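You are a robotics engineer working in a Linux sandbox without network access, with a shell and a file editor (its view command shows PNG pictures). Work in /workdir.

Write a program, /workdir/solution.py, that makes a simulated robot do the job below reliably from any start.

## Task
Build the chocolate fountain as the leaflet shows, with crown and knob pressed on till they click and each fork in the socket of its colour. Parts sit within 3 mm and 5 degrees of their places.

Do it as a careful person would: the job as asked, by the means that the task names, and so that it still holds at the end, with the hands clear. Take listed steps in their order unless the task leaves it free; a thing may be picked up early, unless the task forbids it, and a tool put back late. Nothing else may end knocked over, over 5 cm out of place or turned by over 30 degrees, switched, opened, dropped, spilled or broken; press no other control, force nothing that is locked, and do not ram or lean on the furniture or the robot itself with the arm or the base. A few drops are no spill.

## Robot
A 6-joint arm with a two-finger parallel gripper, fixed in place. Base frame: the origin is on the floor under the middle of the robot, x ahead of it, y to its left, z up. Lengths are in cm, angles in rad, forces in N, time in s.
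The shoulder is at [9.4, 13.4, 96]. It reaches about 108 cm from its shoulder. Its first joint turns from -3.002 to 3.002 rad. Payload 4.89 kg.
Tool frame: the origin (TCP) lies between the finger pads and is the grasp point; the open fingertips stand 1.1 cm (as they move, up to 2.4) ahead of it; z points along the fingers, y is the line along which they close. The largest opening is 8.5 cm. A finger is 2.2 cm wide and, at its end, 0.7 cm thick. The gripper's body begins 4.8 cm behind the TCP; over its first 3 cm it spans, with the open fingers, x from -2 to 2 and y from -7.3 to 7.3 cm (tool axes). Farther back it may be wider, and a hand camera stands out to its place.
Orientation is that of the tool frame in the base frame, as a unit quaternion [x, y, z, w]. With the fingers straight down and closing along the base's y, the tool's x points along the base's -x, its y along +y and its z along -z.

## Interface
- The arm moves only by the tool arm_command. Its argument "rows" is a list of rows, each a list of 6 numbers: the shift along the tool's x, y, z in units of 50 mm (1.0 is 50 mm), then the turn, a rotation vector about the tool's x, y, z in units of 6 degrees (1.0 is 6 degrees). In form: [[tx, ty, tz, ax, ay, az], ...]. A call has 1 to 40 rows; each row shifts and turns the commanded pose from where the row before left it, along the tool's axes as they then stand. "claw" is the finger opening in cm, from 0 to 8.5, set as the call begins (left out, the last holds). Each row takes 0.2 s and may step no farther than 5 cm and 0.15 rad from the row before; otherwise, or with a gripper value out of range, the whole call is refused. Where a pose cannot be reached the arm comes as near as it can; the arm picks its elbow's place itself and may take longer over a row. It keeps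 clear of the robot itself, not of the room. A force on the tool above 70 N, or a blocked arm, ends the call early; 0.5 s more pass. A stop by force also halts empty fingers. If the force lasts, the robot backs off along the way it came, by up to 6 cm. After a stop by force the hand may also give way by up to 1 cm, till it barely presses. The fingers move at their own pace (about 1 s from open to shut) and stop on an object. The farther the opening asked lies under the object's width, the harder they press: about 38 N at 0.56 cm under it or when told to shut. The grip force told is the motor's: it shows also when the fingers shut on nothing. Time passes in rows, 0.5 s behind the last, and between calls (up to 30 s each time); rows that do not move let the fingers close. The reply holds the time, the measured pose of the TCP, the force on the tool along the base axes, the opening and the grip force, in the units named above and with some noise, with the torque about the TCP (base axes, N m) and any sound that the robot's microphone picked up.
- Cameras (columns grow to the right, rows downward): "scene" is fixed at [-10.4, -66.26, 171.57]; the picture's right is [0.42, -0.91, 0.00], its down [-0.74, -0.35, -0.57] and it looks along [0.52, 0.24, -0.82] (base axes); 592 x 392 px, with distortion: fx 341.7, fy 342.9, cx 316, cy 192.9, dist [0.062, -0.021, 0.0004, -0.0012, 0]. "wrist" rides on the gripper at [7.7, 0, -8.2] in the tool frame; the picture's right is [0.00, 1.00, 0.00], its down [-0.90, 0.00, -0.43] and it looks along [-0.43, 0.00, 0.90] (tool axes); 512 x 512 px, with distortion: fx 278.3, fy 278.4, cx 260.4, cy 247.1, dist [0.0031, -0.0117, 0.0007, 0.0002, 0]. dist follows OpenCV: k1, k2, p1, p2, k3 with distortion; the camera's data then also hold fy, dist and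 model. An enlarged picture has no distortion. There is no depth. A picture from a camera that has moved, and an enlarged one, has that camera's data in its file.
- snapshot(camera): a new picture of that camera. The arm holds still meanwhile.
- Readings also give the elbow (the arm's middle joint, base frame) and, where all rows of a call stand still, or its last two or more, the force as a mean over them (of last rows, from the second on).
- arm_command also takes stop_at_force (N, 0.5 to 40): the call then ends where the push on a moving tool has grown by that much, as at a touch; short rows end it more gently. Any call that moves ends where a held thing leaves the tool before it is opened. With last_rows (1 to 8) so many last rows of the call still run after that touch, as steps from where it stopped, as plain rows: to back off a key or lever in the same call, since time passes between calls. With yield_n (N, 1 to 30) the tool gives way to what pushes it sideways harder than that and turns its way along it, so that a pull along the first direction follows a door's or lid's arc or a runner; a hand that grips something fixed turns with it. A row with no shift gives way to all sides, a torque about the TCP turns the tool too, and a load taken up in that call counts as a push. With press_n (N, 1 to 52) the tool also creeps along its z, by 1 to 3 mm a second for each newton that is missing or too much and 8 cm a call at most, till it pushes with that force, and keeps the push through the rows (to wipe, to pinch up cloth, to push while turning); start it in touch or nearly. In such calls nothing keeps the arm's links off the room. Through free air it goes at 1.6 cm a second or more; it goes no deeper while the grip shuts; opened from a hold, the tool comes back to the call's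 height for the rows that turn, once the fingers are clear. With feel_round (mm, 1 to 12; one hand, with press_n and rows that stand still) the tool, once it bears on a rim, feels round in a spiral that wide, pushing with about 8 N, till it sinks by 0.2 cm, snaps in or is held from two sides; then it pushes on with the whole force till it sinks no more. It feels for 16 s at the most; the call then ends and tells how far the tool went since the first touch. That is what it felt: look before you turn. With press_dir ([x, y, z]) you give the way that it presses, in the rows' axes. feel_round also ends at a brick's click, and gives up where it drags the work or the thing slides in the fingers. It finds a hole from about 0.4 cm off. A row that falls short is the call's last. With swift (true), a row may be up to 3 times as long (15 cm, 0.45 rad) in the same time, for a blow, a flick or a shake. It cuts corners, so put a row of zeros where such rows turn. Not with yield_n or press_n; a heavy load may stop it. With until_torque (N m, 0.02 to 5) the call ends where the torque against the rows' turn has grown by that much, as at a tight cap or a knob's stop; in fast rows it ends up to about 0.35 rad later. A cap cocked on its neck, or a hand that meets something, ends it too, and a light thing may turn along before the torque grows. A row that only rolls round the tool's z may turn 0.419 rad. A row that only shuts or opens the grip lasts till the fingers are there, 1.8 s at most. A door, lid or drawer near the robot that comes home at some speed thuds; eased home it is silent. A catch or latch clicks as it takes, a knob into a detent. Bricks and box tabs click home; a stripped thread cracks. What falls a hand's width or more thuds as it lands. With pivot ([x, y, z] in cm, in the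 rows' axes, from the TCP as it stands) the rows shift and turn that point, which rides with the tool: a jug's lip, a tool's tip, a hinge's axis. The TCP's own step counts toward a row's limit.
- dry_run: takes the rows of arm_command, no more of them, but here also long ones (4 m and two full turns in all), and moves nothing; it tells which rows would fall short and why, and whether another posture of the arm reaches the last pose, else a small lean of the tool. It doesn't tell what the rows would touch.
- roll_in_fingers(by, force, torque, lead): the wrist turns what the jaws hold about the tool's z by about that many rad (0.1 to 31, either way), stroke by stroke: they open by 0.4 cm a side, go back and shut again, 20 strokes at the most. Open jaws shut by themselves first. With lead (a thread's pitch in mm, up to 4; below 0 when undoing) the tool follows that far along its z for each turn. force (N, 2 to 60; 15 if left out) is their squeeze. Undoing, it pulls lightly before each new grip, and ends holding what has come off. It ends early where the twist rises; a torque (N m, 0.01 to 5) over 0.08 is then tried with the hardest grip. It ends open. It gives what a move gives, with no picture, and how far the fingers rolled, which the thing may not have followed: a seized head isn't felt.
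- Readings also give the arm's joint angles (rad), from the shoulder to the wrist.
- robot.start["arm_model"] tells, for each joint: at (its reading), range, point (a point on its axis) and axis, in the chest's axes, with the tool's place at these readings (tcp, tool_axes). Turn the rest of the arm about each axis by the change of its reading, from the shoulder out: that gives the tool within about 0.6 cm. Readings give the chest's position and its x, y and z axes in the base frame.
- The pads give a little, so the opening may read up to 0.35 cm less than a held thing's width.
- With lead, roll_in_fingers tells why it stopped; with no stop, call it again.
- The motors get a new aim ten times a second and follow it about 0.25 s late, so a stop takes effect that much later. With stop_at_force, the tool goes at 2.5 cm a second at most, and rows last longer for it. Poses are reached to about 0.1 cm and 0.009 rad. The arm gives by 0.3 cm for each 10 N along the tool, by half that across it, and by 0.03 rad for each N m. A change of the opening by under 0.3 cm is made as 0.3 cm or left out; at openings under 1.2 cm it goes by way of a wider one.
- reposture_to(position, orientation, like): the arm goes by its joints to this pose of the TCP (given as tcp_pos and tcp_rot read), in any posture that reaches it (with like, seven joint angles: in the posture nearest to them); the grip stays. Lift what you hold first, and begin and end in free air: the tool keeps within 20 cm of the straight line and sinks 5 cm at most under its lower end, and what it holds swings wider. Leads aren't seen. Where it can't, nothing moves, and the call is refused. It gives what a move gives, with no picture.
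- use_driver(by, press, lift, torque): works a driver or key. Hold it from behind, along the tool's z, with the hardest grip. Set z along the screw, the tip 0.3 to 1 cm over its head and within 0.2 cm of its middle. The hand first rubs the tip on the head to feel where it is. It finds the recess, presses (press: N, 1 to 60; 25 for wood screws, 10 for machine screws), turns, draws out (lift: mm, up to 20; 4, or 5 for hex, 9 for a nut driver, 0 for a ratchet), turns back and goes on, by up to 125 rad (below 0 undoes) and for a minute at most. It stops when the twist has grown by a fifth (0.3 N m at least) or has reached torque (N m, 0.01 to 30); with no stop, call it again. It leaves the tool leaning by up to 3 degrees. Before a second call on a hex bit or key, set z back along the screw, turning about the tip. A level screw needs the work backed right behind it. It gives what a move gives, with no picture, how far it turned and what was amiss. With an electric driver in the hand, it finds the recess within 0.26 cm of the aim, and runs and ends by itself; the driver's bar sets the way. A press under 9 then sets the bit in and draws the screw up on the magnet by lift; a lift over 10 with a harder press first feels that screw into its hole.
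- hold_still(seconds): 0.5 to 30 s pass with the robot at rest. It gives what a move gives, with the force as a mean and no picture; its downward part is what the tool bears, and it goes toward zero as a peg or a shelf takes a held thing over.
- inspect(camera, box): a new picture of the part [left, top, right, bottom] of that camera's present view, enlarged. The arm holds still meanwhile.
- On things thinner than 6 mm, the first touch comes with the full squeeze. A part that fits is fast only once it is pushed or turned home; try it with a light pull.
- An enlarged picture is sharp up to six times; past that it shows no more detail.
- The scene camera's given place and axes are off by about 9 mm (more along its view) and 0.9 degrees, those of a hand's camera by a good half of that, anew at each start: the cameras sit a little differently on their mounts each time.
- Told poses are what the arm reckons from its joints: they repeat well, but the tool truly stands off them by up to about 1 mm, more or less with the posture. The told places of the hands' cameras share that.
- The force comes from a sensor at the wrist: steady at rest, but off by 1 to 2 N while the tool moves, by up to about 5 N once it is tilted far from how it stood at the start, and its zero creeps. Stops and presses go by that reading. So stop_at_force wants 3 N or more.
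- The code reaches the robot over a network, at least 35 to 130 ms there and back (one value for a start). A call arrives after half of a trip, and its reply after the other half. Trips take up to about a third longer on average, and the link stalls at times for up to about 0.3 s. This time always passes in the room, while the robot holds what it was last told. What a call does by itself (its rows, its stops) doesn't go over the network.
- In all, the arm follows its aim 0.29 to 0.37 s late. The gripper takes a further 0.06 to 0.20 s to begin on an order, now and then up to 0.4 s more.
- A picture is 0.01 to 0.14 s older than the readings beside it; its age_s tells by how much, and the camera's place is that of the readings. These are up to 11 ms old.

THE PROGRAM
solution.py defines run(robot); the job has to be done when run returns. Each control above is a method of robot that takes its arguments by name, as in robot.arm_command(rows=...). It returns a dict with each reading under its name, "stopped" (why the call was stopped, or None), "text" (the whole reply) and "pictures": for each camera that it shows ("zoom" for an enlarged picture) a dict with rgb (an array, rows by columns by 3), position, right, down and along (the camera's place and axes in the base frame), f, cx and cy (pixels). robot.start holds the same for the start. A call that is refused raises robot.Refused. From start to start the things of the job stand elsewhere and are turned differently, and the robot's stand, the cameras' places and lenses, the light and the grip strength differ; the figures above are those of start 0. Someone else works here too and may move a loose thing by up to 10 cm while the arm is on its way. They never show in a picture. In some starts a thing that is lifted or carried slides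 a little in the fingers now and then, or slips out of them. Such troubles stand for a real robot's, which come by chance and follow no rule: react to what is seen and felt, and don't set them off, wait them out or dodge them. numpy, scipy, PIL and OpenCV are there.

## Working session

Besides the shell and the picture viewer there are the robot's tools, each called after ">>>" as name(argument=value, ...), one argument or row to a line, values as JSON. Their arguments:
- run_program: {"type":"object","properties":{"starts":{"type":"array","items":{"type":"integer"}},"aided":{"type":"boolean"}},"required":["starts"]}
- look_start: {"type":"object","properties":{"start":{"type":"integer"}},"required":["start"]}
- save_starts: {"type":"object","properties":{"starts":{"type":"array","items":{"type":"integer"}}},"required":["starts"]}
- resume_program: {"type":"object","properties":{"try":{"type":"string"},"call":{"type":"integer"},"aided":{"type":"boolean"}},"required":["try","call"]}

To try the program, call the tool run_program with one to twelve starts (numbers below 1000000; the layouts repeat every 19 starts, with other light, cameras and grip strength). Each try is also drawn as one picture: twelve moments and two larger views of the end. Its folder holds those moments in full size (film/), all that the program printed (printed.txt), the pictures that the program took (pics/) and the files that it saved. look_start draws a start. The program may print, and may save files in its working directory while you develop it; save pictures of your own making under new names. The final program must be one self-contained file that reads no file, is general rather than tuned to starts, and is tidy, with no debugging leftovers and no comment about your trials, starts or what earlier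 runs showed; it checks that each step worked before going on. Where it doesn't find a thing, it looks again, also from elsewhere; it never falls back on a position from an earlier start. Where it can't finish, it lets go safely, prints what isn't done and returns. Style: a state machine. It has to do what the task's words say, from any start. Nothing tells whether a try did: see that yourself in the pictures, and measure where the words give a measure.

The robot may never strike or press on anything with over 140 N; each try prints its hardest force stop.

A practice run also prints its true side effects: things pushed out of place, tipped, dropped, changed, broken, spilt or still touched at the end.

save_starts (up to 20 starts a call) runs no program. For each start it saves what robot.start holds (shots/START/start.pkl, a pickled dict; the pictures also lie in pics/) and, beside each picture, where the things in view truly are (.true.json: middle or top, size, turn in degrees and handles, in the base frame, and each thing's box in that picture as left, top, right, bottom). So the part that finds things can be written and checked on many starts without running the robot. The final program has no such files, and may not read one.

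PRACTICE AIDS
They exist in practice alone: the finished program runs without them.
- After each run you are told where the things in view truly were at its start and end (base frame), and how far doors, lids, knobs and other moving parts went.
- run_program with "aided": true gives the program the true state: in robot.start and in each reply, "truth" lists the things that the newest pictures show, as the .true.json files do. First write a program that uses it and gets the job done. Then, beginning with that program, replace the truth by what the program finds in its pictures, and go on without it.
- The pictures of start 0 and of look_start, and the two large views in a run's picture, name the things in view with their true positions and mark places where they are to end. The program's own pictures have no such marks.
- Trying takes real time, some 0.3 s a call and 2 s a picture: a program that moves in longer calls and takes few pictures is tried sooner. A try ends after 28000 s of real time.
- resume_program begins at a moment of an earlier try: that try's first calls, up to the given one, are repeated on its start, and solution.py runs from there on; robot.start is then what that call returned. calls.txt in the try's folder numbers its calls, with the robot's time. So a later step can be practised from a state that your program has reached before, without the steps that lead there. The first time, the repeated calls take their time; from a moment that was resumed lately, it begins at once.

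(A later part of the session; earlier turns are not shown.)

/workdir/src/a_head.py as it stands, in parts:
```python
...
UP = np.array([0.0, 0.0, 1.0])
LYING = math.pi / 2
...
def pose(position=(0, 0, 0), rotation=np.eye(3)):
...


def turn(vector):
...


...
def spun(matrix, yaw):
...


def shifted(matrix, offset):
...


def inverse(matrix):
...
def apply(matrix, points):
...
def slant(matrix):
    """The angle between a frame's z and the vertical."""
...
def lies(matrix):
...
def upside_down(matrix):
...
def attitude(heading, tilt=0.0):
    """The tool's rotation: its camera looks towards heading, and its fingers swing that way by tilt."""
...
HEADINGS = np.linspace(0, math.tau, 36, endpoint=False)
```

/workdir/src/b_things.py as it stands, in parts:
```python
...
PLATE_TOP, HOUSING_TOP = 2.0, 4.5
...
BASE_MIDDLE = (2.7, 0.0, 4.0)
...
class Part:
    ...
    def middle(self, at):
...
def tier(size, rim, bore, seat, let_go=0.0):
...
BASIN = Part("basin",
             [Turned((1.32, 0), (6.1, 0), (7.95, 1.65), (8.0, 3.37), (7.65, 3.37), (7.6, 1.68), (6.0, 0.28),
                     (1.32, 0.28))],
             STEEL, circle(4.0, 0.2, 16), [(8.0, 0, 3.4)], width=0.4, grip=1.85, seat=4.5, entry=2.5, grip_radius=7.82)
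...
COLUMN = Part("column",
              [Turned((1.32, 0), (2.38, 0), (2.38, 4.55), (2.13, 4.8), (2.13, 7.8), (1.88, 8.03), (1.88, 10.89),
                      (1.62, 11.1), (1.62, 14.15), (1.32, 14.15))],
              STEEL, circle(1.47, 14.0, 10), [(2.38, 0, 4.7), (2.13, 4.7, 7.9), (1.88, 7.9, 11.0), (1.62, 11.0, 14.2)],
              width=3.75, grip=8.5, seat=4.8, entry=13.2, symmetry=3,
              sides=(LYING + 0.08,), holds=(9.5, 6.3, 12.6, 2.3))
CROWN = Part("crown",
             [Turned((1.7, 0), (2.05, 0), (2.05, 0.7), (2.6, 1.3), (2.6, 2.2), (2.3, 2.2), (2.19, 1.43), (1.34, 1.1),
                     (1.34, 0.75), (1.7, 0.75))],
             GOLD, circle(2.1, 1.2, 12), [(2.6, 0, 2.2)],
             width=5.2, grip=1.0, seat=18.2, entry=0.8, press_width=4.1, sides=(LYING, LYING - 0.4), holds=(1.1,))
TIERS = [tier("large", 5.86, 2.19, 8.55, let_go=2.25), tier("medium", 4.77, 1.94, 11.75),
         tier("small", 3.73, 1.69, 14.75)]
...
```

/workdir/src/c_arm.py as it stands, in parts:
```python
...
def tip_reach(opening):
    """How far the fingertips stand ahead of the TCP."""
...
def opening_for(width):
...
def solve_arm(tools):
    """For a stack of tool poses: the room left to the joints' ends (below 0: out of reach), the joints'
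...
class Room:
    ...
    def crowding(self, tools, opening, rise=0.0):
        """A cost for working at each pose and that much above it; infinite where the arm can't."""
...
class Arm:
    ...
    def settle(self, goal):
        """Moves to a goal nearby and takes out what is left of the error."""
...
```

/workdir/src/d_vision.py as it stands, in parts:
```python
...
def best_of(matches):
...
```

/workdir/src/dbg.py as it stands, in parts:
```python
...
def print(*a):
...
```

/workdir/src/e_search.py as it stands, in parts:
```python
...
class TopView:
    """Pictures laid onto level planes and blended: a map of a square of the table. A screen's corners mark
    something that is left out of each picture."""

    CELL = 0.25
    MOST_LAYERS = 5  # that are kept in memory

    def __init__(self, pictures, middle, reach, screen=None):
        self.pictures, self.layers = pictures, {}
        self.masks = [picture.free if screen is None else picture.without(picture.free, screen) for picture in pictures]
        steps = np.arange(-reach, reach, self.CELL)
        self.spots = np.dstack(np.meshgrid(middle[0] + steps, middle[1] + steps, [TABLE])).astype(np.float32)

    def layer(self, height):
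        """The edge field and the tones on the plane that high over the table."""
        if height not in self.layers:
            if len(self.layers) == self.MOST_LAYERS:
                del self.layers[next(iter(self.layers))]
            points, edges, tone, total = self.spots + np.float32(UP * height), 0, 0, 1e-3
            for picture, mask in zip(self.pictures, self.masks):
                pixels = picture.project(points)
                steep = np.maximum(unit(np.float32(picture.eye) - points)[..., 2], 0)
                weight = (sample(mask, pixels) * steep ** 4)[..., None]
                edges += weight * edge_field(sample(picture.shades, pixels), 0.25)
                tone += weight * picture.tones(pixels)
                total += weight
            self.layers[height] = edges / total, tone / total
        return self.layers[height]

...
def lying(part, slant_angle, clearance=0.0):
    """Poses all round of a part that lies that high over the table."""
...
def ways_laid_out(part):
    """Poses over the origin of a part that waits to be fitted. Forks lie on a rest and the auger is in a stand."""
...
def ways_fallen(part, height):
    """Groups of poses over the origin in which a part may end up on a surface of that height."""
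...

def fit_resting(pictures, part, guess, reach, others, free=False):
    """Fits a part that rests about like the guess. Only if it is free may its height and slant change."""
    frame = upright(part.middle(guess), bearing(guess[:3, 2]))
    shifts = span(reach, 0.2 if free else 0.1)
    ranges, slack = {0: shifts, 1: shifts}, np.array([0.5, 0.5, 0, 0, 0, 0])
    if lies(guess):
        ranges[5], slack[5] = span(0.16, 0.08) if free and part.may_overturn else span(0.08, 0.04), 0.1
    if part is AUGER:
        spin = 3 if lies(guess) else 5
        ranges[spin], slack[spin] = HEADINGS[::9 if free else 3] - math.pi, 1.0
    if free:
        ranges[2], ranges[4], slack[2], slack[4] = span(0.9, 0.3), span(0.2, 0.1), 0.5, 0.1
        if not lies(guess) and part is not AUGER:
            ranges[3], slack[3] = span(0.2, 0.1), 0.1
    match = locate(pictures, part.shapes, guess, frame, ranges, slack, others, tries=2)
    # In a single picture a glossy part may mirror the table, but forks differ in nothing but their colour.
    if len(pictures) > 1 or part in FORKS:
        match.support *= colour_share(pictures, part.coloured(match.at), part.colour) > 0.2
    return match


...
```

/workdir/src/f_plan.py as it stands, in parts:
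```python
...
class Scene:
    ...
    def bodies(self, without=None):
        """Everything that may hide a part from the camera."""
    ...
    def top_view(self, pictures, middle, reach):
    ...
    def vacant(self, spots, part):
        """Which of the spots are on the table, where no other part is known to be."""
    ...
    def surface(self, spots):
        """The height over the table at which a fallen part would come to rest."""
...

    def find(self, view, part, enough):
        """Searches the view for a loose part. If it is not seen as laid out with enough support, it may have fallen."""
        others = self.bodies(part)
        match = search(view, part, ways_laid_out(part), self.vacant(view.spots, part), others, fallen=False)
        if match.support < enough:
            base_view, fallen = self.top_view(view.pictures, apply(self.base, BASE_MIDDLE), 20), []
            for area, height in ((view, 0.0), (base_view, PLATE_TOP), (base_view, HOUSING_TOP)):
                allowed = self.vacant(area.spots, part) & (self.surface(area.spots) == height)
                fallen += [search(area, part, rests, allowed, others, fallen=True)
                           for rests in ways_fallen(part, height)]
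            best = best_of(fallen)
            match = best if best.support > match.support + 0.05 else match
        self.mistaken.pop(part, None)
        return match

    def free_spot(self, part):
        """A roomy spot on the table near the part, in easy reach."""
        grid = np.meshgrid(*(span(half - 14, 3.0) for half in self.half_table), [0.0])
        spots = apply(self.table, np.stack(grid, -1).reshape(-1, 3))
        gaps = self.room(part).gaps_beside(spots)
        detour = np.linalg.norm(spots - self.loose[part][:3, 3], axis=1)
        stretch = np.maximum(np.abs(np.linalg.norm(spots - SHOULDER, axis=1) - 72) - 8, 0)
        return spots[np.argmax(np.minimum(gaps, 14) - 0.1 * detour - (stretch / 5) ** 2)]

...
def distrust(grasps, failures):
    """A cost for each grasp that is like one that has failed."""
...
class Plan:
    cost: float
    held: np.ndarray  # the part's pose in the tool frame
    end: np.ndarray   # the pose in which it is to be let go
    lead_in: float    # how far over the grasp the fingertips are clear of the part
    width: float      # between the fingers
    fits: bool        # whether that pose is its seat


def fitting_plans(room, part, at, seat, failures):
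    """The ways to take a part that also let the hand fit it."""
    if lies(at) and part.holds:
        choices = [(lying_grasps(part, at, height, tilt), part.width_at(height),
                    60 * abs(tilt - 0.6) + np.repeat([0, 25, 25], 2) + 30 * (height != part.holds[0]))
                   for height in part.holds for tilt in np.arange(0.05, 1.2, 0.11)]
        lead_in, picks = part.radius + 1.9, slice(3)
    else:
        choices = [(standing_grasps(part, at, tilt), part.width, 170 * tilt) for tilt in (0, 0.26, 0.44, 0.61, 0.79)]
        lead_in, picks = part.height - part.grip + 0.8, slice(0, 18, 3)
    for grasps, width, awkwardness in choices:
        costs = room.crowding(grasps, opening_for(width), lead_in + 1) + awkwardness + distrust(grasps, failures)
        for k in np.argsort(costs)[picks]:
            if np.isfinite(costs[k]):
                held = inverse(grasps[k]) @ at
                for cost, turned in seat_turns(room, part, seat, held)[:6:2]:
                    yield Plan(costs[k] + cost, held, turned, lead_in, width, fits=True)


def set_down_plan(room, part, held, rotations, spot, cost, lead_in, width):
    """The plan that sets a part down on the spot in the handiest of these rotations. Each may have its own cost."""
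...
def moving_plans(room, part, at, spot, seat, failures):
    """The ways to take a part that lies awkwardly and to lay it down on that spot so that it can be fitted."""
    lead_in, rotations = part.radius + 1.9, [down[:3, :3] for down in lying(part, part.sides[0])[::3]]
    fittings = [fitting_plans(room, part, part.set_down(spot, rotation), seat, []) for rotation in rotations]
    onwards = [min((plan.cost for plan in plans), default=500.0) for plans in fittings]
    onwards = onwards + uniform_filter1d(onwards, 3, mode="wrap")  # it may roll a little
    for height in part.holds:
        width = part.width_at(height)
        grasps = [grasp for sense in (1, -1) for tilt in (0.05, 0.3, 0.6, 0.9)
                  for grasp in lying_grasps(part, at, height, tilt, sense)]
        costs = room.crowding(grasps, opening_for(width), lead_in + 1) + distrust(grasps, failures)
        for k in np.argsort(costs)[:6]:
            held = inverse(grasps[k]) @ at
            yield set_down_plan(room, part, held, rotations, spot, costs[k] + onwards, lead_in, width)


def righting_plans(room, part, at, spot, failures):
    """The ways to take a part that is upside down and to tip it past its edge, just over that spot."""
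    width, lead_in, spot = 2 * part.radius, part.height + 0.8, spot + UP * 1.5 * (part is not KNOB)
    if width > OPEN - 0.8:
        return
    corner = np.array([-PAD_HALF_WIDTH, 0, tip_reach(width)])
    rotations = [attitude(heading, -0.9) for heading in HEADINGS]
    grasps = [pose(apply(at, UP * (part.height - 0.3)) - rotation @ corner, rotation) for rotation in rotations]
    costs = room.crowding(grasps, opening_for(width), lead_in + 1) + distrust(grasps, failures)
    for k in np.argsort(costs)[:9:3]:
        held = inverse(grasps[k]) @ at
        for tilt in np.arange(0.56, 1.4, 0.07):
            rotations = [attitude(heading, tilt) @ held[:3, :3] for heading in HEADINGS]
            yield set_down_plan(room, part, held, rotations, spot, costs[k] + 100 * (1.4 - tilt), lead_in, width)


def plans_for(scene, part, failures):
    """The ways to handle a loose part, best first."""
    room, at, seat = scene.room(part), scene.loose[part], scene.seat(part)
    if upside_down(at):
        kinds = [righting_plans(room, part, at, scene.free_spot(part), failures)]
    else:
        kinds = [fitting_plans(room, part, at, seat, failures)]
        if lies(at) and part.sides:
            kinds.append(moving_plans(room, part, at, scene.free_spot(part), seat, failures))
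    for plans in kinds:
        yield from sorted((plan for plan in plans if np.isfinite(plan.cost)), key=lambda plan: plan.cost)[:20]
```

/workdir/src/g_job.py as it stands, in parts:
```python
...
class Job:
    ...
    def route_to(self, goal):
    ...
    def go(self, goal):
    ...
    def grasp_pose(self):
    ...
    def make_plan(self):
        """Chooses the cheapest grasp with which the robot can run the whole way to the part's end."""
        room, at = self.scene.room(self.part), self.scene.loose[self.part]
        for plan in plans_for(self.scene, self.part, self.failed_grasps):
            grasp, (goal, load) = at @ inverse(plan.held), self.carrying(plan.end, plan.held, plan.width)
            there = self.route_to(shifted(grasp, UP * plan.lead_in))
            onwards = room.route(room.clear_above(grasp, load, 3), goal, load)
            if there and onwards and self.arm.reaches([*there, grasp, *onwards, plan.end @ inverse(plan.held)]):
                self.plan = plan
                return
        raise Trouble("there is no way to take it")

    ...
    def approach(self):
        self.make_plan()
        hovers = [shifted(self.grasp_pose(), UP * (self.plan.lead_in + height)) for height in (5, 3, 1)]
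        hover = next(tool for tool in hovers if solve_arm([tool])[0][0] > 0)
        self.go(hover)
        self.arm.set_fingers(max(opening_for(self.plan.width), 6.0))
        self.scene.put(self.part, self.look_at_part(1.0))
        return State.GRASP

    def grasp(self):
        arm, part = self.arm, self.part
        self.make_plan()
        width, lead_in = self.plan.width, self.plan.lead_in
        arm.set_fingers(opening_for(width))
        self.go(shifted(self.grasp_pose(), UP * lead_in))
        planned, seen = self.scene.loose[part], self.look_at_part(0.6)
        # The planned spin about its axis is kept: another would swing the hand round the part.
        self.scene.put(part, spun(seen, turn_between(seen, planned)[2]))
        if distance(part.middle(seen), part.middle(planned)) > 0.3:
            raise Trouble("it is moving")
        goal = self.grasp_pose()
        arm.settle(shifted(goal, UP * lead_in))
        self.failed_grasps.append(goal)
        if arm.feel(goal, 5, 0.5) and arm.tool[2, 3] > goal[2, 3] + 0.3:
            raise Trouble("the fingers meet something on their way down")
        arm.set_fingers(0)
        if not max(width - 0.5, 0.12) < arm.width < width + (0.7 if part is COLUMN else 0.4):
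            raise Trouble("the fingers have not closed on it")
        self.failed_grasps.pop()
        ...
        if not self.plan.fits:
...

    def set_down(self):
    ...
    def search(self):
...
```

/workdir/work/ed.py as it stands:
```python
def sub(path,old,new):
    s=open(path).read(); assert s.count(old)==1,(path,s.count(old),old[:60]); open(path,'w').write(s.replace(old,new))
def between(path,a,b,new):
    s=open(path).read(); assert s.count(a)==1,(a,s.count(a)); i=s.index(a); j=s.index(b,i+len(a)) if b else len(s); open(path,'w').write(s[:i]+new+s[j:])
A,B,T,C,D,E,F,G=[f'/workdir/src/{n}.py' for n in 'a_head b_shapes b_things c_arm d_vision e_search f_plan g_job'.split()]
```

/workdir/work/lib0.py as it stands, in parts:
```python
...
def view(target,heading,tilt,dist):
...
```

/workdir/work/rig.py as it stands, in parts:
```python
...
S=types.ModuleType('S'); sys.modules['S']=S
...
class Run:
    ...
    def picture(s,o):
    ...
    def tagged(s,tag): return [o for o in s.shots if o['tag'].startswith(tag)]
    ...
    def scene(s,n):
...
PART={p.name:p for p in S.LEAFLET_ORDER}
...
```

>>> run_program(
  starts=[158,159,160,161,162,163,164,165,166,167,168,169],
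)

```text
start 158: the program ran to its end; ended at 783 s after 421 calls; force stops 0; side effects: none; picture: runs/034_start158/film.png
truly, at the start (base frame, cm): fountain base middle [28.6, -53.4, 77.5], turned -48.0 degrees; fountain basin middle [58.2, -43.1, 75.7], turned -132.0 degrees; auger middle [12.7, -63.0, 81.0], turned -151.0 degrees; fountain column middle [44.9, -63.4, 81.1], turned 140.0 degrees; large tier middle [36.5, -78.9, 75.2], turned -29.0 degrees; medium tier middle [64.3, -15.0, 75.2], turned 57.0 degrees; small tier middle [79.6, -5.9, 75.2], turned 9.0 degrees; green dipping fork middle [49.0, -28.5, 76.0], turned -135.0 degrees; red dipping fork middle [46.2, -31.3, 76.0], turned -135.0 degrees; blue dipping fork middle [43.4, -34.2, 76.0], turned -135.0 degrees; yellow dipping fork middle [40.5, -37.1, 76.0], turned -135.0 degrees; fountain crown middle [66.1, -27.5, 75.1], turned 54.0 degrees; speed knob middle [51.4, -18.2, 74.9], turned 71.0 degrees; auger stand middle [12.7, -63.0, 75.2], turned -151.0 degrees
truly, at the end (base frame, cm): fountain base middle [28.6, -53.4, 77.5], turned -48.0 degrees; fountain basin middle [30.7, -51.6, 80.2], turned -160.0 degrees; auger middle [30.6, -51.6, 85.6], turned 17.0 degrees; fountain column middle [30.6, -51.6, 85.9], turned 75.0 degrees; large tier middle [30.7, -51.6, 83.8], turned -25.0 degrees; medium tier middle [30.6, -51.6, 87.0], turned 10.0 degrees; small tier middle [30.6, -51.7, 90.0], turned -59.0 degrees; green dipping fork middle [26.6, -62.2, 81.7], turned 159.0 degrees; red dipping fork middle [20.0, -49.2, 81.7], turned -10.0 degrees; blue dipping fork middle [31.7, -62.5, 81.7], turned 157.0 degrees; yellow dipping fork middle [19.7, -54.4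, 81.7], turned 165.0 degrees; fountain crown middle [30.6, -51.6, 93.3], turned -140.0 degrees; speed knob middle [22.8, -58.6, 76.9], turned 22.0 degrees; fork rest middle [45.0, -32.9, 74.9], turned -135.0 degrees
[221] crown, carry: it slipped out of the fingers
[421] The fountain is built.

start 159: the program ran to its end; ended at 580 s after 349 calls; force stops 0; side effects: none; picture: runs/034_start159/film.png
truly, at the start (base frame, cm): fountain base middle [38.7, -40.1, 77.5], turned -164.0 degrees; fountain basin middle [73.5, -24.1, 75.7], turned 138.0 degrees; auger middle [17.4, -58.1, 81.0], turned -138.0 degrees; fountain column middle [10.6, -67.6, 81.1], turned 24.0 degrees; large tier middle [28.8, -68.2, 75.2], turned 115.0 degrees; medium tier middle [90.2, -15.0, 75.2], turned 159.0 degrees; small tier middle [62.2, 1.2, 75.2], turned 44.0 degrees; green dipping fork middle [60.8, -14.5, 76.0], turned -140.0 degrees; red dipping fork middle [57.8, -17.1, 76.0], turned -140.0 degrees; blue dipping fork middle [54.8, -19.7, 76.0], turned -140.0 degrees; yellow dipping fork middle [51.6, -22.4, 76.0], turned -140.0 degrees; fountain crown middle [75.6, 4.7, 75.1], turned -35.0 degrees; speed knob middle [93.5, -2.9, 74.9], turned -173.0 degrees; fork rest middle [56.4, -18.6, 74.9], turned -140.0 degrees
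truly, at the end (base frame, cm): fountain base middle [38.7, -40.1, 77.5], turned -164.0 degrees; fountain basin middle [39.5, -42.7, 80.2], turned 94.0 degrees; auger middle [39.4, -42.7, 85.6], turned -167.0 degrees; fountain column middle [39.5, -42.8, 85.9], turned 73.0 degrees; large tier middle [39.4, -42.7, 83.8], turned 134.0 degrees; medium tier middle [39.5, -42.8, 87.0], turned 115.0 degrees; small tier middle [39.5, -42.8, 90.0], turned -10.0 degrees; green dipping fork middle [31.7, -34.4, 81.7], turned -29.0 degrees; red dipping fork middle [46.2, -34.1, 81.7], turned -69.0 degrees; blue dipping fork middle [29.1, -39.0, 81.7], turned 124.0 degrees; yellow dipping fork middle [41.7, -31.6, 81.7], turned -50.0 degrees; fountain crown middle [39.5, -42.8, 93.3], turned -92.0 degrees; speed knob middle [36.6, -32.6, 76.9], turned 166.0 degrees; leaflet middle [60.5, -55.9, 87.3], turned -137.0 degrees
[349] The fountain is built.

start 160: the program ran to its end; ended at 645 s after 392 calls; force stops 0; side effects: none; picture: runs/034_start160/film.png
truly, at the start (base frame, cm): fountain base middle [39.1, -47.6, 77.5], turned -135.0 degrees; fountain basin middle [61.7, -40.6, 75.7], turned 44.0 degrees; auger middle [21.0, -54.5, 81.0], turned -154.0 degrees; fountain column middle [49.0, -58.8, 81.1], turned 128.0 degrees; large tier middle [30.7, -70.8, 75.2], turned -61.0 degrees; medium tier middle [80.9, -29.6, 75.2], turned 153.0 degrees; small tier middle [80.5, -12.1, 75.2], turned 153.0 degrees; green dipping fork middle [53.3, -17.4, 76.0], turned -135.0 degrees; red dipping fork middle [50.5, -20.2, 76.0], turned -135.0 degrees; blue dipping fork middle [47.7, -23.1, 76.0], turned -135.0 degrees; yellow dipping fork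 middle [44.8, -26.0, 76.0], turned -135.0 degrees; fountain crown middle [64.9, 0.4, 75.1], turned 41.0 degrees; speed knob middle [30.3, -31.5, 74.9], turned 37.0 degrees; auger stand middle [21.0, -54.5, 75.2], turned -154.0 degrees; leaflet middle [60.4, -74.5, 87.3], turned -136.0 degrees; fork rest middle [49.2, -21.8, 74.9], turned -135.0 degrees
truly, at the end (base frame, cm): fountain base middle [39.1, -47.6, 77.5], turned -135.0 degrees; fountain basin middle [41.1, -49.5, 80.2], turned 18.0 degrees; auger middle [41.0, -49.5, 85.6], turned -133.0 degrees; fountain column middle [41.1, -49.5, 85.9], turned 105.0 degrees; large tier middle [41.1, -49.5, 83.8], turned -45.0 degrees; medium tier middle [41.1, -49.5, 87.0], turned 115.0 degrees; small tier middle [41.1, -49.6, 90.0], turned 109.0 degrees; green dipping fork middle [30.3, -46.1, 81.7], turned 81.0 degrees; red dipping fork middle [42.8, -38.7, 81.7], turned -72.0 degrees; blue dipping fork middle [30.3, -51.2, 81.7], turned 150.0 degrees; yellow dipping fork middle [37.6, -38.7, 81.7], turned -60.0 degrees; fountain crown middle [41.1, -49.5, 93.3], turned -13.0 degrees; speed knob middle [33.6, -42.1, 76.9], turned 12.0 degrees; fork rest middle [49.1, -21.9, 74.9], turned -135.0 degrees
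[176] medium tier, carry: it slipped out of the fingers
[392] The fountain is built.

start 161: the program ran to its end; ended at 655 s after 382 calls; force stops 0; side effects: none; picture: runs/034_start161/film.png
truly, at the start (base frame, cm): fountain base middle [43.4, -51.1, 77.5], turned -138.0 degrees; fountain basin middle [70.0, -35.8, 75.7], turned -140.0 degrees; auger middle [25.8, -64.7, 81.0], turned -133.0 degrees; fountain column middle [17.4, -75.7, 81.1], turned -134.0 degrees; large tier middle [38.1, -75.3, 75.2], turned -138.0 degrees; medium tier middle [92.1, -30.3, 75.2], turned -56.0 degrees; small tier middle [84.3, -19.0, 75.2], turned 15.0 degrees; green dipping fork middle [57.6, -18.4, 76.0], turned -108.0 degrees; red dipping fork middle [56.4, -22.2, 76.0], turned -108.0 degrees; blue dipping fork middle [55.2, -26.0, 76.0], turned -108.0 degrees; yellow dipping fork middle [53.9, -29.9, 76.0], turned -108.0 degrees; fountain crown middle [76.0, -3.5, 75.1], turned -179.0 degrees; speed knob middle [73.1, -12.7, 74.9], turned -168.0 degrees; auger stand middle [25.8, -64.7, 75.2], turned -133.0 degrees
truly, at the end (base frame, cm): fountain base middle [43.4, -51.1, 77.5], turned -138.0 degrees; fountain basin middle [45.3, -53.0, 80.2], turned -166.0 degrees; auger middle [45.3, -53.1, 85.6], turned -137.0 degrees; fountain column middle [45.3, -53.1, 85.9], turned -135.0 degrees; large tier middle [45.2, -53.1, 83.8], turned -129.0 degrees; medium tier middle [45.3, -53.1, 87.0], turned -95.0 degrees; small tier middle [45.3, -53.2, 90.0], turned -33.0 degrees; green dipping fork middle [34.7, -49.3, 81.7], turned 59.0 degrees; red dipping fork middle [47.5, -42.5, 81.7], turned -32.0 degrees; blue dipping fork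 middle [34.4, -54.3, 81.7], turned 140.0 degrees; yellow dipping fork middle [42.4, -42.3, 81.7], turned 6.0 degrees; fountain crown middle [45.3, -53.1, 93.3], turned 123.0 degrees; speed knob middle [38.2, -45.4, 76.9], turned 115.0 degrees; fork rest middle [56.0, -24.1, 74.9], turned -108.0 degrees
[126] column, carry: it slipped out of the fingers
[382] The fountain is built.

start 162: the program ran to its end; ended at 601 s after 348 calls; force stops 0; side effects: none; picture: runs/034_start162/film.png
truly, at the start (base frame, cm): fountain base middle [56.4, -48.2, 77.5], turned -129.0 degrees; fountain basin middle [79.5, -35.2, 75.7], turned -137.0 degrees; auger middle [30.1, -47.8, 81.0], turned -138.0 degrees; fountain column middle [44.7, -30.7, 81.1], turned 13.0 degrees; large tier middle [45.5, -68.6, 75.2], turned 145.0 degrees; medium tier middle [91.3, -20.5, 75.2], turned -59.0 degrees; small tier middle [107.7, -15.8, 75.2], turned 64.0 degrees; green dipping fork middle [69.9, -19.6, 76.0], turned -165.0 degrees; red dipping fork middle [66.0, -20.7, 76.0], turned -165.0 degrees; blue dipping fork middle [62.2, -21.7, 76.0], turned -165.0 degrees; yellow dipping fork middle [58.2, -22.7, 76.0], turned -165.0 degrees; fountain crown middle [86.2, 1.0, 75.1], turned -118.0 degrees; speed knob middle [79.8, -13.5, 74.9], turned 40.0 degrees; fork rest middle [64.1, -21.4, 74.9], turned -165.0 degrees
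truly, at the end (base frame, cm): fountain base middle [56.4, -48.2, 77.5], turned -129.0 degrees; fountain basin middle [58.5, -50.0, 80.2], turned -157.0 degrees; auger middle [58.5, -49.9, 85.6], turned -146.0 degrees; fountain column middle [58.5, -50.0, 85.9], turned -11.0 degrees; large tier middle [58.5, -50.0, 83.8], turned 155.0 degrees; medium tier middle [58.5, -50.0, 87.0], turned -98.0 degrees; small tier middle [58.5, -50.0, 90.0], turned 14.0 degrees; green dipping fork middle [47.5, -47.6, 81.7], turned 46.0 degrees; red dipping fork middle [59.1, -39.1, 81.7], turned -23.0 degrees; blue dipping fork middle [48.0, -52.6, 81.7], turned 137.0 degrees; yellow dipping fork middle [54.0, -39.5, 81.7], turned 35.0 degrees; fountain crown middle [58.5, -50.0, 93.3], turned -168.0 degrees; speed knob middle [50.3, -43.3, 76.9], turned -29.0 degrees; auger stand middle [30.1, -47.8, 75.2], turned -138.0 degrees
[348] The fountain is built.

start 163: the program ran to its end; ended at 577 s after 349 calls; force stops 0; side effects: none; picture: runs/034_start163/film.png
truly, at the start (base frame, cm): fountain base middle [46.9, -65.1, 77.5], turned -23.0 degrees; fountain basin middle [66.1, -49.4, 75.7], turned -131.0 degrees; auger middle [21.5, -59.2, 81.0], turned -121.0 degrees; fountain column middle [30.7, -53.1, 81.1], turned -144.0 degrees; large tier middle [33.7, -86.0, 75.2], turned 135.0 degrees; medium tier middle [79.6, -40.8, 75.2], turned -131.0 degrees; small tier middle [94.5, -38.6, 75.2], turned -64.0 degrees; green dipping fork middle [48.3, -31.7, 76.0], turned -133.0 degrees; red dipping fork middle [45.6, -34.6, 76.0], turned -133.0 degrees; blue dipping fork middle [42.9, -37.6, 76.0], turned -133.0 degrees; yellow dipping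 fork middle [40.0, -40.6, 76.0], turned -133.0 degrees; fountain crown middle [87.0, -25.6, 75.1], turned 143.0 degrees; speed knob middle [73.4, -16.9, 74.9], turned 103.0 degrees; fork rest middle [44.3, -36.3, 74.9], turned -133.0 degrees
truly, at the end (base frame, cm): fountain base middle [46.9, -65.1, 77.5], turned -23.0 degrees; fountain basin middle [48.0, -62.6, 80.2], turned -153.0 degrees; auger middle [48.0, -62.6, 85.6], turned -21.0 degrees; fountain column middle [48.0, -62.6, 85.9], turned -141.0 degrees; large tier middle [48.1, -62.6, 83.8], turned 150.0 degrees; medium tier middle [48.1, -62.6, 87.0], turned -154.0 degrees; small tier middle [48.0, -62.6, 90.0], turned -95.0 degrees; green dipping fork middle [48.8, -73.9, 81.7], turned 124.0 degrees; red dipping fork middle [37.4, -65.1, 81.7], turned 103.0 degrees; blue dipping fork middle [53.5, -72.0, 81.7], turned 123.0 degrees; yellow dipping fork middle [39.2, -69.8, 81.7], turned 121.0 degrees; fountain crown middle [48.0, -62.6, 93.3], turned 110.0 degrees; speed knob middle [43.8, -72.3, 76.9], turned 70.0 degrees; fork rest middle [44.3, -36.3, 74.9], turned -133.0 degrees
[349] The fountain is built.

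start 164: the program ran to its end; ended at 653 s after 414 calls; force stops 0; side effects: none; picture: runs/034_start164/film.png
truly, at the start (base frame, cm): fountain base middle [48.5, -43.5, 77.5], turned 134.0 degrees; fountain basin middle [69.5, -54.6, 75.7], turned -127.0 degrees; auger middle [55.2, -59.7, 81.0], turned -126.0 degrees; fountain column middle [28.9, -67.0, 81.1], turned -39.0 degrees; large tier middle [37.0, -76.2, 75.2], turned 59.0 degrees; medium tier middle [89.7, -38.9, 75.2], turned 94.0 degrees; small tier middle [92.5, -17.1, 75.2], turned -146.0 degrees; green dipping fork middle [77.2, -19.0, 76.0], turned -144.0 degrees; red dipping fork middle [73.9, -21.4, 76.0], turned -144.0 degrees; blue dipping fork middle [70.7, -23.7, 76.0], turned -144.0 degrees; yellow dipping fork middle [67.3, -26.1, 76.0], turned -144.0 degrees; fountain crown middle [100.7, -8.8, 75.1], turned 67.0 degrees; speed knob middle [78.2, -30.7, 74.9], turned 153.0 degrees
truly, at the end (base frame, cm): fountain base middle [48.5, -43.5, 77.5], turned 134.0 degrees; fountain basin middle [46.6, -45.3, 80.2], turned -133.0 degrees; auger middle [46.6, -45.4, 85.6], turned 137.0 degrees; fountain column middle [46.7, -45.4, 85.9], turned 14.0 degrees; large tier middle [46.7, -45.4, 83.8], turned 74.0 degrees; medium tier middle [46.7, -45.4, 87.0], turned 58.0 degrees; small tier middle [46.6, -45.4, 90.0], turned 172.0 degrees; green dipping fork middle [50.0, -34.6, 81.7], turned -51.0 degrees; red dipping fork middle [57.4, -47.2, 81.7], turned -154.0 degrees; blue dipping fork middle [45.0, -34.6, 81.7], turned -9.0 degrees; yellow dipping fork middle [57.4, -42.1, 81.7], turned -101.0 degrees; fountain crown middle [46.7, -45.4, 93.3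], turned 15.0 degrees; speed knob middle [54.1, -38.0, 76.9], turned 108.0 degrees
[39] knob, grasp: it is not where it was seen
[353] red fork, carry: it slipped out of the fingers
[414] The fountain is built.

start 165: the program ran to its end; ended at 877 s after 500 calls; force stops 0; side effects: none; picture: runs/034_start165/film.png
truly, at the start (base frame, cm): fountain base middle [35.8, -52.5, 77.5], turned 53.0 degrees; fountain basin middle [62.0, -44.8, 75.7], turned -54.0 degrees; auger middle [16.6, -58.3, 81.0], turned -113.0 degrees; fountain column middle [20.7, -74.1, 81.1], turned 85.0 degrees; large tier middle [40.0, -80.7, 75.2], turned -40.0 degrees; medium tier middle [83.1, -31.1, 75.2], turned -19.0 degrees; small tier middle [90.5, -18.4, 75.2], turned -27.0 degrees; green dipping fork middle [60.0, -21.8, 76.0], turned -162.0 degrees; red dipping fork middle [56.2, -23.0, 76.0], turned -162.0 degrees; blue dipping fork middle [52.4, -24.2, 76.0], turned -162.0 degrees; yellow dipping fork middle [48.5, -25.5, 76.0], turned -162.0 degrees; fountain crown middle [75.3, -11.5, 75.1], turned -143.0 degrees; speed knob middle [72.2, -17.3, 74.9], turned 55.0 degrees; fork rest middle [54.3, -23.8, 74.9], turned -162.0 degrees
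truly, at the end (base frame, cm): fountain base middle [35.8, -52.5, 77.5], turned 53.0 degrees; fountain basin middle [33.7, -50.9, 80.2], turned -61.0 degrees; auger middle [33.6, -50.8, 85.6], turned 38.0 degrees; fountain column middle [33.7, -50.9, 85.9], turned 52.0 degrees; large tier middle [33.8, -50.8, 83.8], turned -39.0 degrees; medium tier middle [33.7, -50.9, 87.0], turned -66.0 degrees; small tier middle [33.7, -50.9, 90.0], turned -84.0 degrees; green dipping fork middle [44.8, -52.7, 81.7], turned 165.0 degrees; red dipping fork middle [33.5, -61.8, 81.7], turned 159.0 degrees; blue dipping fork middle [44.1, -47.6, 81.7], turned -81.0 degrees; yellow dipping fork middle [38.6, -61.0, 81.7], turned -113.0 degrees; fountain crown middle [33.7, -50.9, 93.3], turned -23.0 degrees; speed knob middle [42.0, -57.2, 76.9], turned -87.0 degrees; fork rest middle [54.3, -23.8, 74.9], turned -162.0 degrees
[224] crown, carry: it slipped out of the fingers
[301] crown, carry: it slipped out of the fingers
[392] green fork, carry: it slipped out of the fingers
[500] The fountain is built.

start 166: the program ran to its end; ended at 640 s after 382 calls; force stops 0; side effects: none; picture: runs/034_start166/film.png
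truly, at the start (base frame, cm): fountain base middle [41.3, -39.4, 77.5], turned -127.0 degrees; fountain basin middle [69.3, -32.1, 75.7], turned -146.0 degrees; auger middle [18.5, -44.1, 81.0], turned -167.0 degrees; fountain column middle [13.8, -55.7, 81.1], turned 73.0 degrees; large tier middle [33.6, -64.7, 75.2], turned 60.0 degrees; medium tier middle [77.6, -15.7, 75.2], turned 47.0 degrees; small tier middle [70.7, 3.8, 75.2], turned -153.0 degrees; green dipping fork middle [61.0, -17.6, 76.0], turned -156.0 degrees; red dipping fork middle [57.3, -19.3, 76.0], turned -156.0 degrees; blue dipping fork middle [53.7, -20.9, 76.0], turned -156.0 degrees; yellow dipping fork middle [49.9, -22.7, 76.0], turned -156.0 degrees; fountain crown middle [68.1, -6.7, 75.1], turned -128.0 degrees; speed knob middle [92.5, -18.7, 74.9], turned -76.0 degrees; fork rest middle [55.5, -20.3, 74.9], turned -156.0 degrees
truly, at the end (base frame, cm): fountain base middle [41.3, -39.4, 77.5], turned -127.0 degrees; fountain basin middle [43.5, -41.0, 80.2], turned -173.0 degrees; auger middle [43.4, -41.0, 85.6], turned -131.0 degrees; fountain column middle [43.5, -41.0, 85.9], turned 113.0 degrees; large tier middle [43.5, -41.0, 83.8], turned 82.0 degrees; medium tier middle [43.5, -41.1, 87.0], turned 5.0 degrees; small tier middle [43.5, -41.1, 90.0], turned 158.0 degrees; green dipping fork middle [32.3, -39.1, 81.7], turned 99.0 degrees; red dipping fork middle [43.6, -30.1, 81.7], turned -32.0 degrees; blue dipping fork middle [33.1, -44.2, 81.7], turned 148.0 degrees; yellow dipping fork middle [38.5, -30.8, 81.7], turned -33.0 degrees; fountain crown middle [43.5, -41.0, 93.3], turned -165.0 degrees; speed knob middle [35.1, -34.6, 76.9], turned -144.0 degrees
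[193] small tier, grasp: it is not where it was seen
[382] The fountain is built.

start 167: the program ran to its end; ended at 576 s after 352 calls; force stops 0; side effects: none; picture: runs/034_start167/film.png
truly, at the start (base frame, cm): fountain base middle [47.5, -44.9, 77.5], turned -2.0 degrees; fountain basin middle [73.2, -32.4, 75.7], turned -134.0 degrees; auger middle [29.0, -62.9, 81.0], turned -136.0 degrees; fountain column middle [18.2, -58.0, 81.1], turned 127.0 degrees; large tier middle [36.9, -74.6, 75.2], turned 147.0 degrees; medium tier middle [88.6, -23.8, 75.2], turned 146.0 degrees; small tier middle [98.7, -32.3, 75.2], turned 21.0 degrees; green dipping fork middle [63.5, -15.3, 76.0], turned -119.0 degrees; red dipping fork middle [61.5, -18.8, 76.0], turned -119.0 degrees; blue dipping fork middle [59.6, -22.2, 76.0], turned -119.0 degrees; yellow dipping fork middle [57.6, -25.8, 76.0], turned -119.0 degrees; fountain crown middle [71.5, -10.6, 75.1], turned -148.0 degrees; speed knob middle [91.9, -12.7, 74.9], turned 86.0 degrees; auger stand middle [29.0, -62.9, 75.2], turned -136.0 degrees
truly, at the end (base frame, cm): fountain base middle [47.5, -44.9, 77.5], turned -2.0 degrees; fountain basin middle [47.6, -42.2, 80.2], turned -158.0 degrees; auger middle [47.6, -42.2, 85.6], turned -7.0 degrees; fountain column middle [47.6, -42.3, 85.9], turned 117.0 degrees; large tier middle [47.6, -42.3, 83.8], turned 166.0 degrees; medium tier middle [47.6, -42.3, 87.0], turned 115.0 degrees; small tier middle [47.6, -42.3, 90.0], turned -11.0 degrees; green dipping fork middle [52.4, -52.4, 81.7], turned 173.0 degrees; red dipping fork middle [38.6, -48.3, 81.7], turned 123.0 degrees; blue dipping fork middle [56.2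, -49.0, 81.7], turned -76.0 degrees; yellow dipping fork middle [42.0, -52.0, 81.7], turned -176.0 degrees; fountain crown middle [47.6, -42.3, 93.3], turned 149.0 degrees; speed knob middle [47.2, -52.7, 76.9], turned 62.0 degrees
[352] The fountain is built.

start 168: the program ran to its end; ended at 588 s after 347 calls; force stops 0; side effects: none; picture: runs/034_start168/film.png
truly, at the start (base frame, cm): fountain base middle [55.0, -59.2, 77.5], turned 34.0 degrees; fountain basin middle [74.0, -39.0, 75.7], turned -136.0 degrees; auger middle [33.5, -51.8, 81.0], turned -97.0 degrees; fountain column middle [19.3, -64.9, 81.1], turned 80.0 degrees; large tier middle [48.4, -84.4, 75.2], turned -22.0 degrees; medium tier middle [100.7, -39.7, 75.2], turned 169.0 degrees; small tier middle [73.0, -13.1, 75.2], turned 151.0 degrees; green dipping fork middle [63.8, -19.3, 76.0], turned -128.0 degrees; red dipping fork middle [61.3, -22.4, 76.0], turned -128.0 degrees; blue dipping fork middle [58.8, -25.6, 76.0], turned -128.0 degrees; yellow dipping fork middle [56.3, -28.8, 76.0], turned -128.0 degrees; fountain crown middle [88.6, -14.3, 75.1], turned -43.0 degrees; speed knob middle [41.9, -34.8, 74.9], turned -173.0 degrees; fork rest middle [60.2, -24.2, 74.9], turned -128.0 degrees
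truly, at the end (base frame, cm): fountain base middle [55.0, -59.2, 77.5], turned 34.0 degrees; fountain basin middle [53.5, -56.9, 80.2], turned -164.0 degrees; auger middle [53.5, -56.9, 85.6], turned 28.0 degrees; fountain column middle [53.5, -57.0, 85.9], turned 159.0 degrees; large tier middle [53.4, -57.0, 83.8], turned -8.0 degrees; medium tier middle [53.5, -57.0, 87.0], turned 128.0 degrees; small tier middle [53.5, -57.0, 90.0], turned 115.0 degrees; green dipping fork middle [63.3, -62.4, 81.7], turned 139.0 degrees; red dipping fork middle [49.6, -67.1, 81.7], turned 139.0 degrees; blue dipping fork middle [64.4, -57.4, 81.7], turned -51.0 degrees; yellow dipping fork middle [54.7, -68.1, 81.7], turned 129.0 degrees; fountain crown middle [53.5, -57.0, 93.3], turned -80.0 degrees; speed knob middle [59.3, -65.7, 76.9], turned 140.0 degrees; auger stand middle [33.5, -51.8, 75.2], turned -97.0 degrees
[347] The fountain is built.

start 169: the program ran to its end; ended at 614 s after 382 calls; force stops 0; side effects: none; picture: runs/034_start169/film.png
truly, at the start (base frame, cm): fountain base middle [54.8, -51.1, 77.5], turned 11.0 degrees; fountain basin middle [79.8, -34.4, 75.7], turned -134.0 degrees; auger middle [29.8, -62.5, 81.0], turned -146.0 degrees; fountain column middle [24.4, -68.4, 81.1], turned -105.0 degrees; large tier middle [40.9, -76.7, 75.2], turned 106.0 degrees; medium tier middle [93.9, -14.9, 75.2], turned -37.0 degrees; small tier middle [79.0, -7.9, 75.2], turned 114.0 degrees; green dipping fork middle [67.4, -13.4, 76.0], turned -135.0 degrees; red dipping fork middle [64.6, -16.3, 76.0], turned -135.0 degrees; blue dipping fork middle [61.8, -19.1, 76.0], turned -135.0 degrees; yellow dipping fork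 middle [58.9, -22.1, 76.0], turned -135.0 degrees; fountain crown middle [103.4, -34.9, 75.1], turned 172.0 degrees; speed knob middle [83.9, -0.9, 74.9], turned -127.0 degrees; fork rest middle [63.3, -17.9, 74.9], turned -135.0 degrees
truly, at the end (base frame, cm): fountain base middle [54.8, -51.1, 77.5], turned 11.0 degrees; fountain basin middle [54.3, -48.4, 80.2], turned -152.0 degrees; auger middle [54.2, -48.4, 85.6], turned 11.0 degrees; fountain column middle [54.3, -48.5, 85.9], turned -107.0 degrees; large tier middle [54.3, -48.5, 83.8], turned 120.0 degrees; medium tier middle [54.3, -48.5, 87.0], turned -76.0 degrees; small tier middle [54.3, -48.4, 90.0], turned 75.0 degrees; green dipping fork middle [61.4, -57.2, 81.7], turned 147.0 degrees; red dipping fork middle [47.0, -56.4, 81.7], turned 128.0 degrees; blue dipping fork middle [64.1, -53.0, 81.7], turned -52.0 degrees; yellow dipping fork middle [51.1, -59.3, 81.7], turned 145.0 degrees; fountain crown middle [54.3, -48.5, 93.3], turned 146.0 degrees; speed knob middle [56.4, -58.7, 76.9], turned -141.0 degrees
[39] knob, grasp: it is not where it was seen
[382] The fountain is built.
```

```bash
cd /workdir; cp -r src old/src_034; cat > /tmp/e.py <<'E'
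import sys; sys.path.insert(0,'work')
from ed import *
sub(E,'''    MOST_LAYERS = 5  # that are kept in memory''','''    MOST_CELLS = 1_500_000  # that are kept in memory''')
sub(E,'''            if len(self.layers) == self.MOST_LAYERS:''','''            if len(self.layers) * len(self.spots) ** 2 > self.MOST_CELLS:''')
sub(E,'''def fit_resting(pictures''','''def ways_leaning(part):
    """Groups of poses over the origin in which a flat part may lean on the fountain, either way up."""
    return [[at for lean in (0.35, 0.7, 1.05) for at in lying(part, abs(end - lean), height + 0.3)[::2]]
            for height in (0.0, PLATE_TOP, HOUSING_TOP, BASIN.seat + BASIN.height - 1) for end in (0.0, math.pi)]


def fit_resting(pictures''')
between(F,'    def find(self, view, part, enough):','    def free_spot(','''    def find(self, view, part, enough):
        """Searches the view for a loose part. If it is not seen as laid out with enough support, it may have fallen."""
        others, base_view = self.bodies(part), self.top_view(view.pictures, apply(self.base, BASE_MIDDLE), 20)
        allowed = self.vacant(view.spots, part) & (self.surface(view.spots) < HOUSING_TOP)
        match = search(view, part, ways_laid_out(part), allowed, others, fallen=False)
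        if match.support < enough:
            fallen = []
            for area, height in ((view, 0.0), (base_view, PLATE_TOP), (base_view, HOUSING_TOP)):
                allowed = self.vacant(area.spots, part) & (self.surface(area.spots) == height)
                fallen += [search(area, part, rests, allowed, others, fallen=True)
                           for rests in ways_fallen(part, height)]
            best = best_of(fallen)
            match = best if best.support > match.support + 0.05 else match
        if match.support < min(enough, 0.65) and part in (*TIERS, CROWN) and COLUMN in self.fitted:
            allowed = self.vacant(base_view.spots, part)
            best = best_of(search(base_view, part, rests, allowed, others, fallen=True) for rests in ways_leaning(part))
            match = best if best.support > max(match.support, 0.55) else match
        self.mistaken.pop(part, None)
        return match

''')
sub(F,'''    held: np.ndarray  # the part's pose in the tool frame
    end: np.ndarray   # the pose in which it is to be let go
    lead_in: float    # how far over the grasp the fingertips are clear of the part
    width: float      # between the fingers
    fits: bool        # whether that pose is its seat
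''','''    held: np.ndarray     # the part's pose in the tool frame
    end: np.ndarray      # the pose in which it is to be let go
    lead_in: np.ndarray  # the way back from the grasp till the fingertips are clear of the part
    width: float         # between the fingers
    fits: bool           # whether its end is its seat
''')
sub(F,'yield Plan(costs[k] + cost, held, turned, lead_in, width, fits=True)','yield Plan(costs[k] + cost, held, turned, UP * lead_in, width, fits=True)')
sub(F,'costs[k] + onwards, lead_in, width)','costs[k] + onwards, UP * lead_in, width)')
sub(F,'''            yield set_down_plan(room, part, held, rotations, spot, costs[k] + 100 * (1.4 - tilt), lead_in, width)
''','''            yield set_down_plan(room, part, held, rotations, spot, costs[k] + 100 * (1.4 - tilt), UP * lead_in, width)


def pinching_plans(room, tier, at, spot, failures):
    """The ways to pinch a tier by its rim and to lean it on its edge, so that it drops the right way up."""
    width, slope = 0.4, math.atan2(1.23, tier.radius - tier.width / 2)
    tips = np.array([tier.radius - 1.5 * math.cos(slope), 0, 0.1 + 1.5 * math.sin(slope)])
    for askew in (0.0, 0.15, 0.3):
        pinch = pose(tips, turn([0, slope + askew - LYING, 0])) @ pose(-UP * tip_reach(width))
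        grasps = [spun(spun(at, yaw) @ pinch, roll) for yaw in HEADINGS for roll in (-LYING, LYING)]
        costs = room.crowding(grasps, opening_for(width), 3) + distrust(grasps, failures) + 100 * askew
        for k in np.argsort(costs)[:12:2]:
            held = inverse(grasps[k]) @ at
            rotations = np.array([attitude(heading) @ turn([lean, 0, 0]) @ held[:3, :3] for heading in HEADINGS
                                  for lean in np.array([1.0, 1.2, 1.4]) * np.sign(held[1, 2])])
            steepness = 100 * (1 - rotations[:, 2, 2])
            yield set_down_plan(room, tier, held, rotations, spot, costs[k] + steepness, -3 * grasps[k][:3, 2], width)
''')
between(F,'def plans_for(',None,'''def plans_for(scene, part, failures):
    """The ways to handle a loose part, best first."""
    room, at, seat, spot = scene.room(part), scene.loose[part], scene.seat(part), scene.free_spot(part)
    if upside_down(at):
        kinds = [righting_plans(room, part, at, spot, failures)]
    else:
        kinds = [fitting_plans(room, part, at, seat, failures)]
    if lies(at) and part.sides:
        kinds.append(moving_plans(room, part, at, spot, seat, failures))
    if slant(at) > 0.2 and part in TIERS:
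        kinds.append(pinching_plans(room, part, at, spot, failures))
    for plans in kinds:
        yield from sorted((plan for plan in plans if np.isfinite(plan.cost)), key=lambda plan: plan.cost)[:20]
''')
sub(G,'self.route_to(shifted(grasp, UP * plan.lead_in))','self.route_to(shifted(grasp, plan.lead_in))')
sub(G,'shifted(self.grasp_pose(), UP * (self.plan.lead_in + height))','shifted(self.grasp_pose(), self.plan.lead_in + UP * height)')
sub(G,'self.go(shifted(self.grasp_pose(), UP * lead_in))','self.go(shifted(self.grasp_pose(), lead_in))')
sub(G,'arm.settle(shifted(goal, UP * lead_in))','arm.settle(shifted(goal, lead_in))')
E
python3 /tmp/e.py; grep -n "lead_in" src/g_job.py; cat > /tmp/c.py <<'E'
import sys,time; sys.path.insert(0,'work')
from rig import *
np.set_printoptions(precision=2,suppress=True,linewidth=200)
r=Run('033_start157'); part=PART['large tier']; ims=[]
sh=r.tagged('search large')[:3]
sc=r.scene(sh[0]['n']); last=part.middle(sc.loose.pop(part)); ps=[r.picture(o) for o in sh]
t=time.process_time(); m=sc.find(sc.top_view(ps,last,24),part,0.85); print(m.support,m.points,part.middle(m.at),m.at[:3,2],time.process_time()-t)
sc.loose[part]=m.at
def show(sc,part):
    t=time.process_time(); plans=list(S.plans_for(sc,part,[])); print(len(plans),'plans',time.process_time()-t)
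    for p in plans[:5]:
        g=sc.loose[part]@S.inverse(p.held); e=p.end@S.inverse(p.held)
        print(round(p.cost),p.fits,'grasp',g[:3,3],g[:3,2],'end',e[:3,3],e[:3,2],'axis',p.end[:3,2],'joints',*S.solve_arm([g,e])[1])
show(sc,part)
for name in ('large tier','medium tier','small tier'):
    part=PART[name]; sc=r.scene(sh[0]['n'])
    sc.loose[part]=part.set_down(np.array([30,-65,74.]),S.turn([math.pi,0,0])); show(sc,part)
E
python3 /tmp/c.py
```

```text
116:            there = self.route_to(shifted(grasp, plan.lead_in))
223:        hovers = [shifted(self.grasp_pose(), self.plan.lead_in + UP * height) for height in (5, 3, 1)]
233:        width, lead_in = self.plan.width, self.plan.lead_in
235:        self.go(shifted(self.grasp_pose(), lead_in))
242:        arm.settle(shifted(goal, lead_in))
0.3055555555555556 252 [ 52.   -45.62  75.25] [0. 0. 1.] 39.264339822
0 plans 0.05617995500000461
12 plans 0.8049665190000042
236 False grasp [ 36.5  -63.85  77.07] [-0.86 -0.15 -0.49] end [ 38.   -68.99  77.61] [-0.79 -0.29 -0.54] axis [ 0.06  0.02 -1.  ] joints [-1.04  1.07  1.11  1.61  2.53  0.66] [-1.05  1.08  1.1   1.92  2.55  0.31]
238 False grasp [ 25.76 -70.06  77.07] [ 0.56  0.67 -0.49] end [ 38.   -68.99  77.61] [-0.79 -0.29 -0.54] axis [ 0.06  0.02 -1.  ] joints [-1.65  1.35  0.44  0.81  1.04  1.9 ] [-1.05  1.08  1.1   1.92  2.55  0.31]
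238 False grasp [ 24.94 -69.24  77.07] [ 0.67  0.56 -0.49] end [ 38.   -68.99  77.61] [-0.79 -0.29 -0.54] axis [ 0.06  0.02 -1.  ] joints [-1.7   1.19  0.77  1.04  0.94  1.99] [-1.05  1.08  1.1   1.92  2.55  0.31]
238 False grasp [ 36.5  -63.85  77.07] [-0.86 -0.15 -0.49] end [ 38.3  -70.08  77.61] [-0.83 -0.15 -0.54] axis [ 0.06  0.01 -1.  ] joints [-1.04  1.07  1.11  1.61  2.53 -2.48] [-1.06  1.18  0.83  1.55  2.49 -2.57]
238 False grasp [ 24.29 -68.3   77.07] [ 0.76  0.44 -0.49] end [ 38.   -68.99  77.62] [-0.79 -0.29 -0.54] axis [ 0.06  0.02 -1.  ] joints [-1.74  1.07  1.03  1.25  0.84  2.1 ] [-1.05  1.08  1.1   1.92  2.55  0.31]
12 plans 0.8170275530000026
235 False grasp [ 35.35 -64.06  77.15] [-0.8  -0.14 -0.58] end [ 37.1  -69.32  76.99] [-0.79 -0.29 -0.54] axis [-0.05 -0.02 -1.  ] joints [-1.07  1.01  1.2   1.78  2.45  0.53] [-1.06  1.09  1.12  1.96  2.55  0.29]
235 False grasp [ 35.35 -65.94  77.15] [-0.8   0.14 -0.58] end [ 37.1  -69.32  76.99] [-0.79 -0.29 -0.54] axis [-0.05 -0.02 -1.  ] joints [-1.12  1.19  0.75  1.25  2.29  0.9 ] [-1.06  1.09  1.12  1.96  2.55  0.29]
236 False grasp [ 26.51 -69.16  77.15] [ 0.52  0.62 -0.58] end [ 37.1  -69.32  76.99] [-0.79 -0.29 -0.54] axis [-0.05 -0.02 -1.  ] joints [-1.64  1.21  0.69  1.05  1.07  1.97] [-1.06  1.09  1.12  1.96  2.55  0.29]
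237 False grasp [ 35.43 -65.    77.15] [-0.81 -0.   -0.58] end [ 37.35 -70.25  76.99] [-0.83 -0.15 -0.54] axis [-0.05 -0.01 -1.  ] joints [-1.09  1.09  0.99  1.5   2.38 -2.41] [-1.07  1.18  0.86  1.58  2.5  -2.59]
237 False grasp [ 35.35 -64.06  77.15] [-0.8  -0.14 -0.58] end [ 37.35 -70.25  76.99] [-0.83 -0.15 -0.54] axis [-0.05 -0.01 -1.  ] joints [-1.07  1.01  1.2   1.78  2.45 -2.61] [-1.07  1.18  0.86  1.58  2.5  -2.59]
38 plans 1.2823498290000046
40 False grasp [ 29.82 -65.49  76.12] [ 0.27  0.74 -0.62] end [ 31.15 -70.57  79.54] [ 0.66 -0.56 -0.5 ] axis [ 0.71 -0.6   0.37] joints [-1.52  1.23  0.64  1.01  1.26  0.25] [-1.65  0.95  1.81  3.55  0.79 -0.61]
40 False grasp [ 30.49 -65.18  76.12] [-0.74  0.27 -0.62] end [ 31.15 -70.57  79.54] [ 0.66 -0.56 -0.5 ] axis [ 0.71 -0.6   0.37] joints [-1.2   1.14  0.85  1.3   2.2  -0.62] [-1.65  0.95  1.81  3.55  0.79 -0.61]
40 False grasp [ 29.67 -65.4   76.12] [ 0.5   0.6  -0.62] end [ 31.15 -70.57  79.54] [ 0.66 -0.56 -0.5 ] axis [ 0.71 -0.6   0.37] joints [-1.59  1.08  0.96  1.26  1.06  0.46] [-1.65  0.95  1.81  3.55  0.79 -0.61]
44 False grasp [ 29.82 -65.49  76.12] [ 0.27  0.74 -0.62] end [ 31.42 -70.36  79.61] [ 0.42 -0.72 -0.56] axis [ 0.48 -0.82  0.3 ] joints [-1.52  1.23  0.64  1.01  1.26  0.25] [-1.53  0.92  1.87  3.71  1.17 -0.29]
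44 False grasp [ 30.49 -65.18  76.12] [-0.74  0.27 -0.62] end [ 31.42 -70.36  79.61] [ 0.42 -0.72 -0.56] axis [ 0.48 -0.82  0.3 ] joints [-1.2   1.14  0.85  1.3   2.2  -0.62] [-1.53  0.92  1.87  3.71  1.17 -0.29]
```

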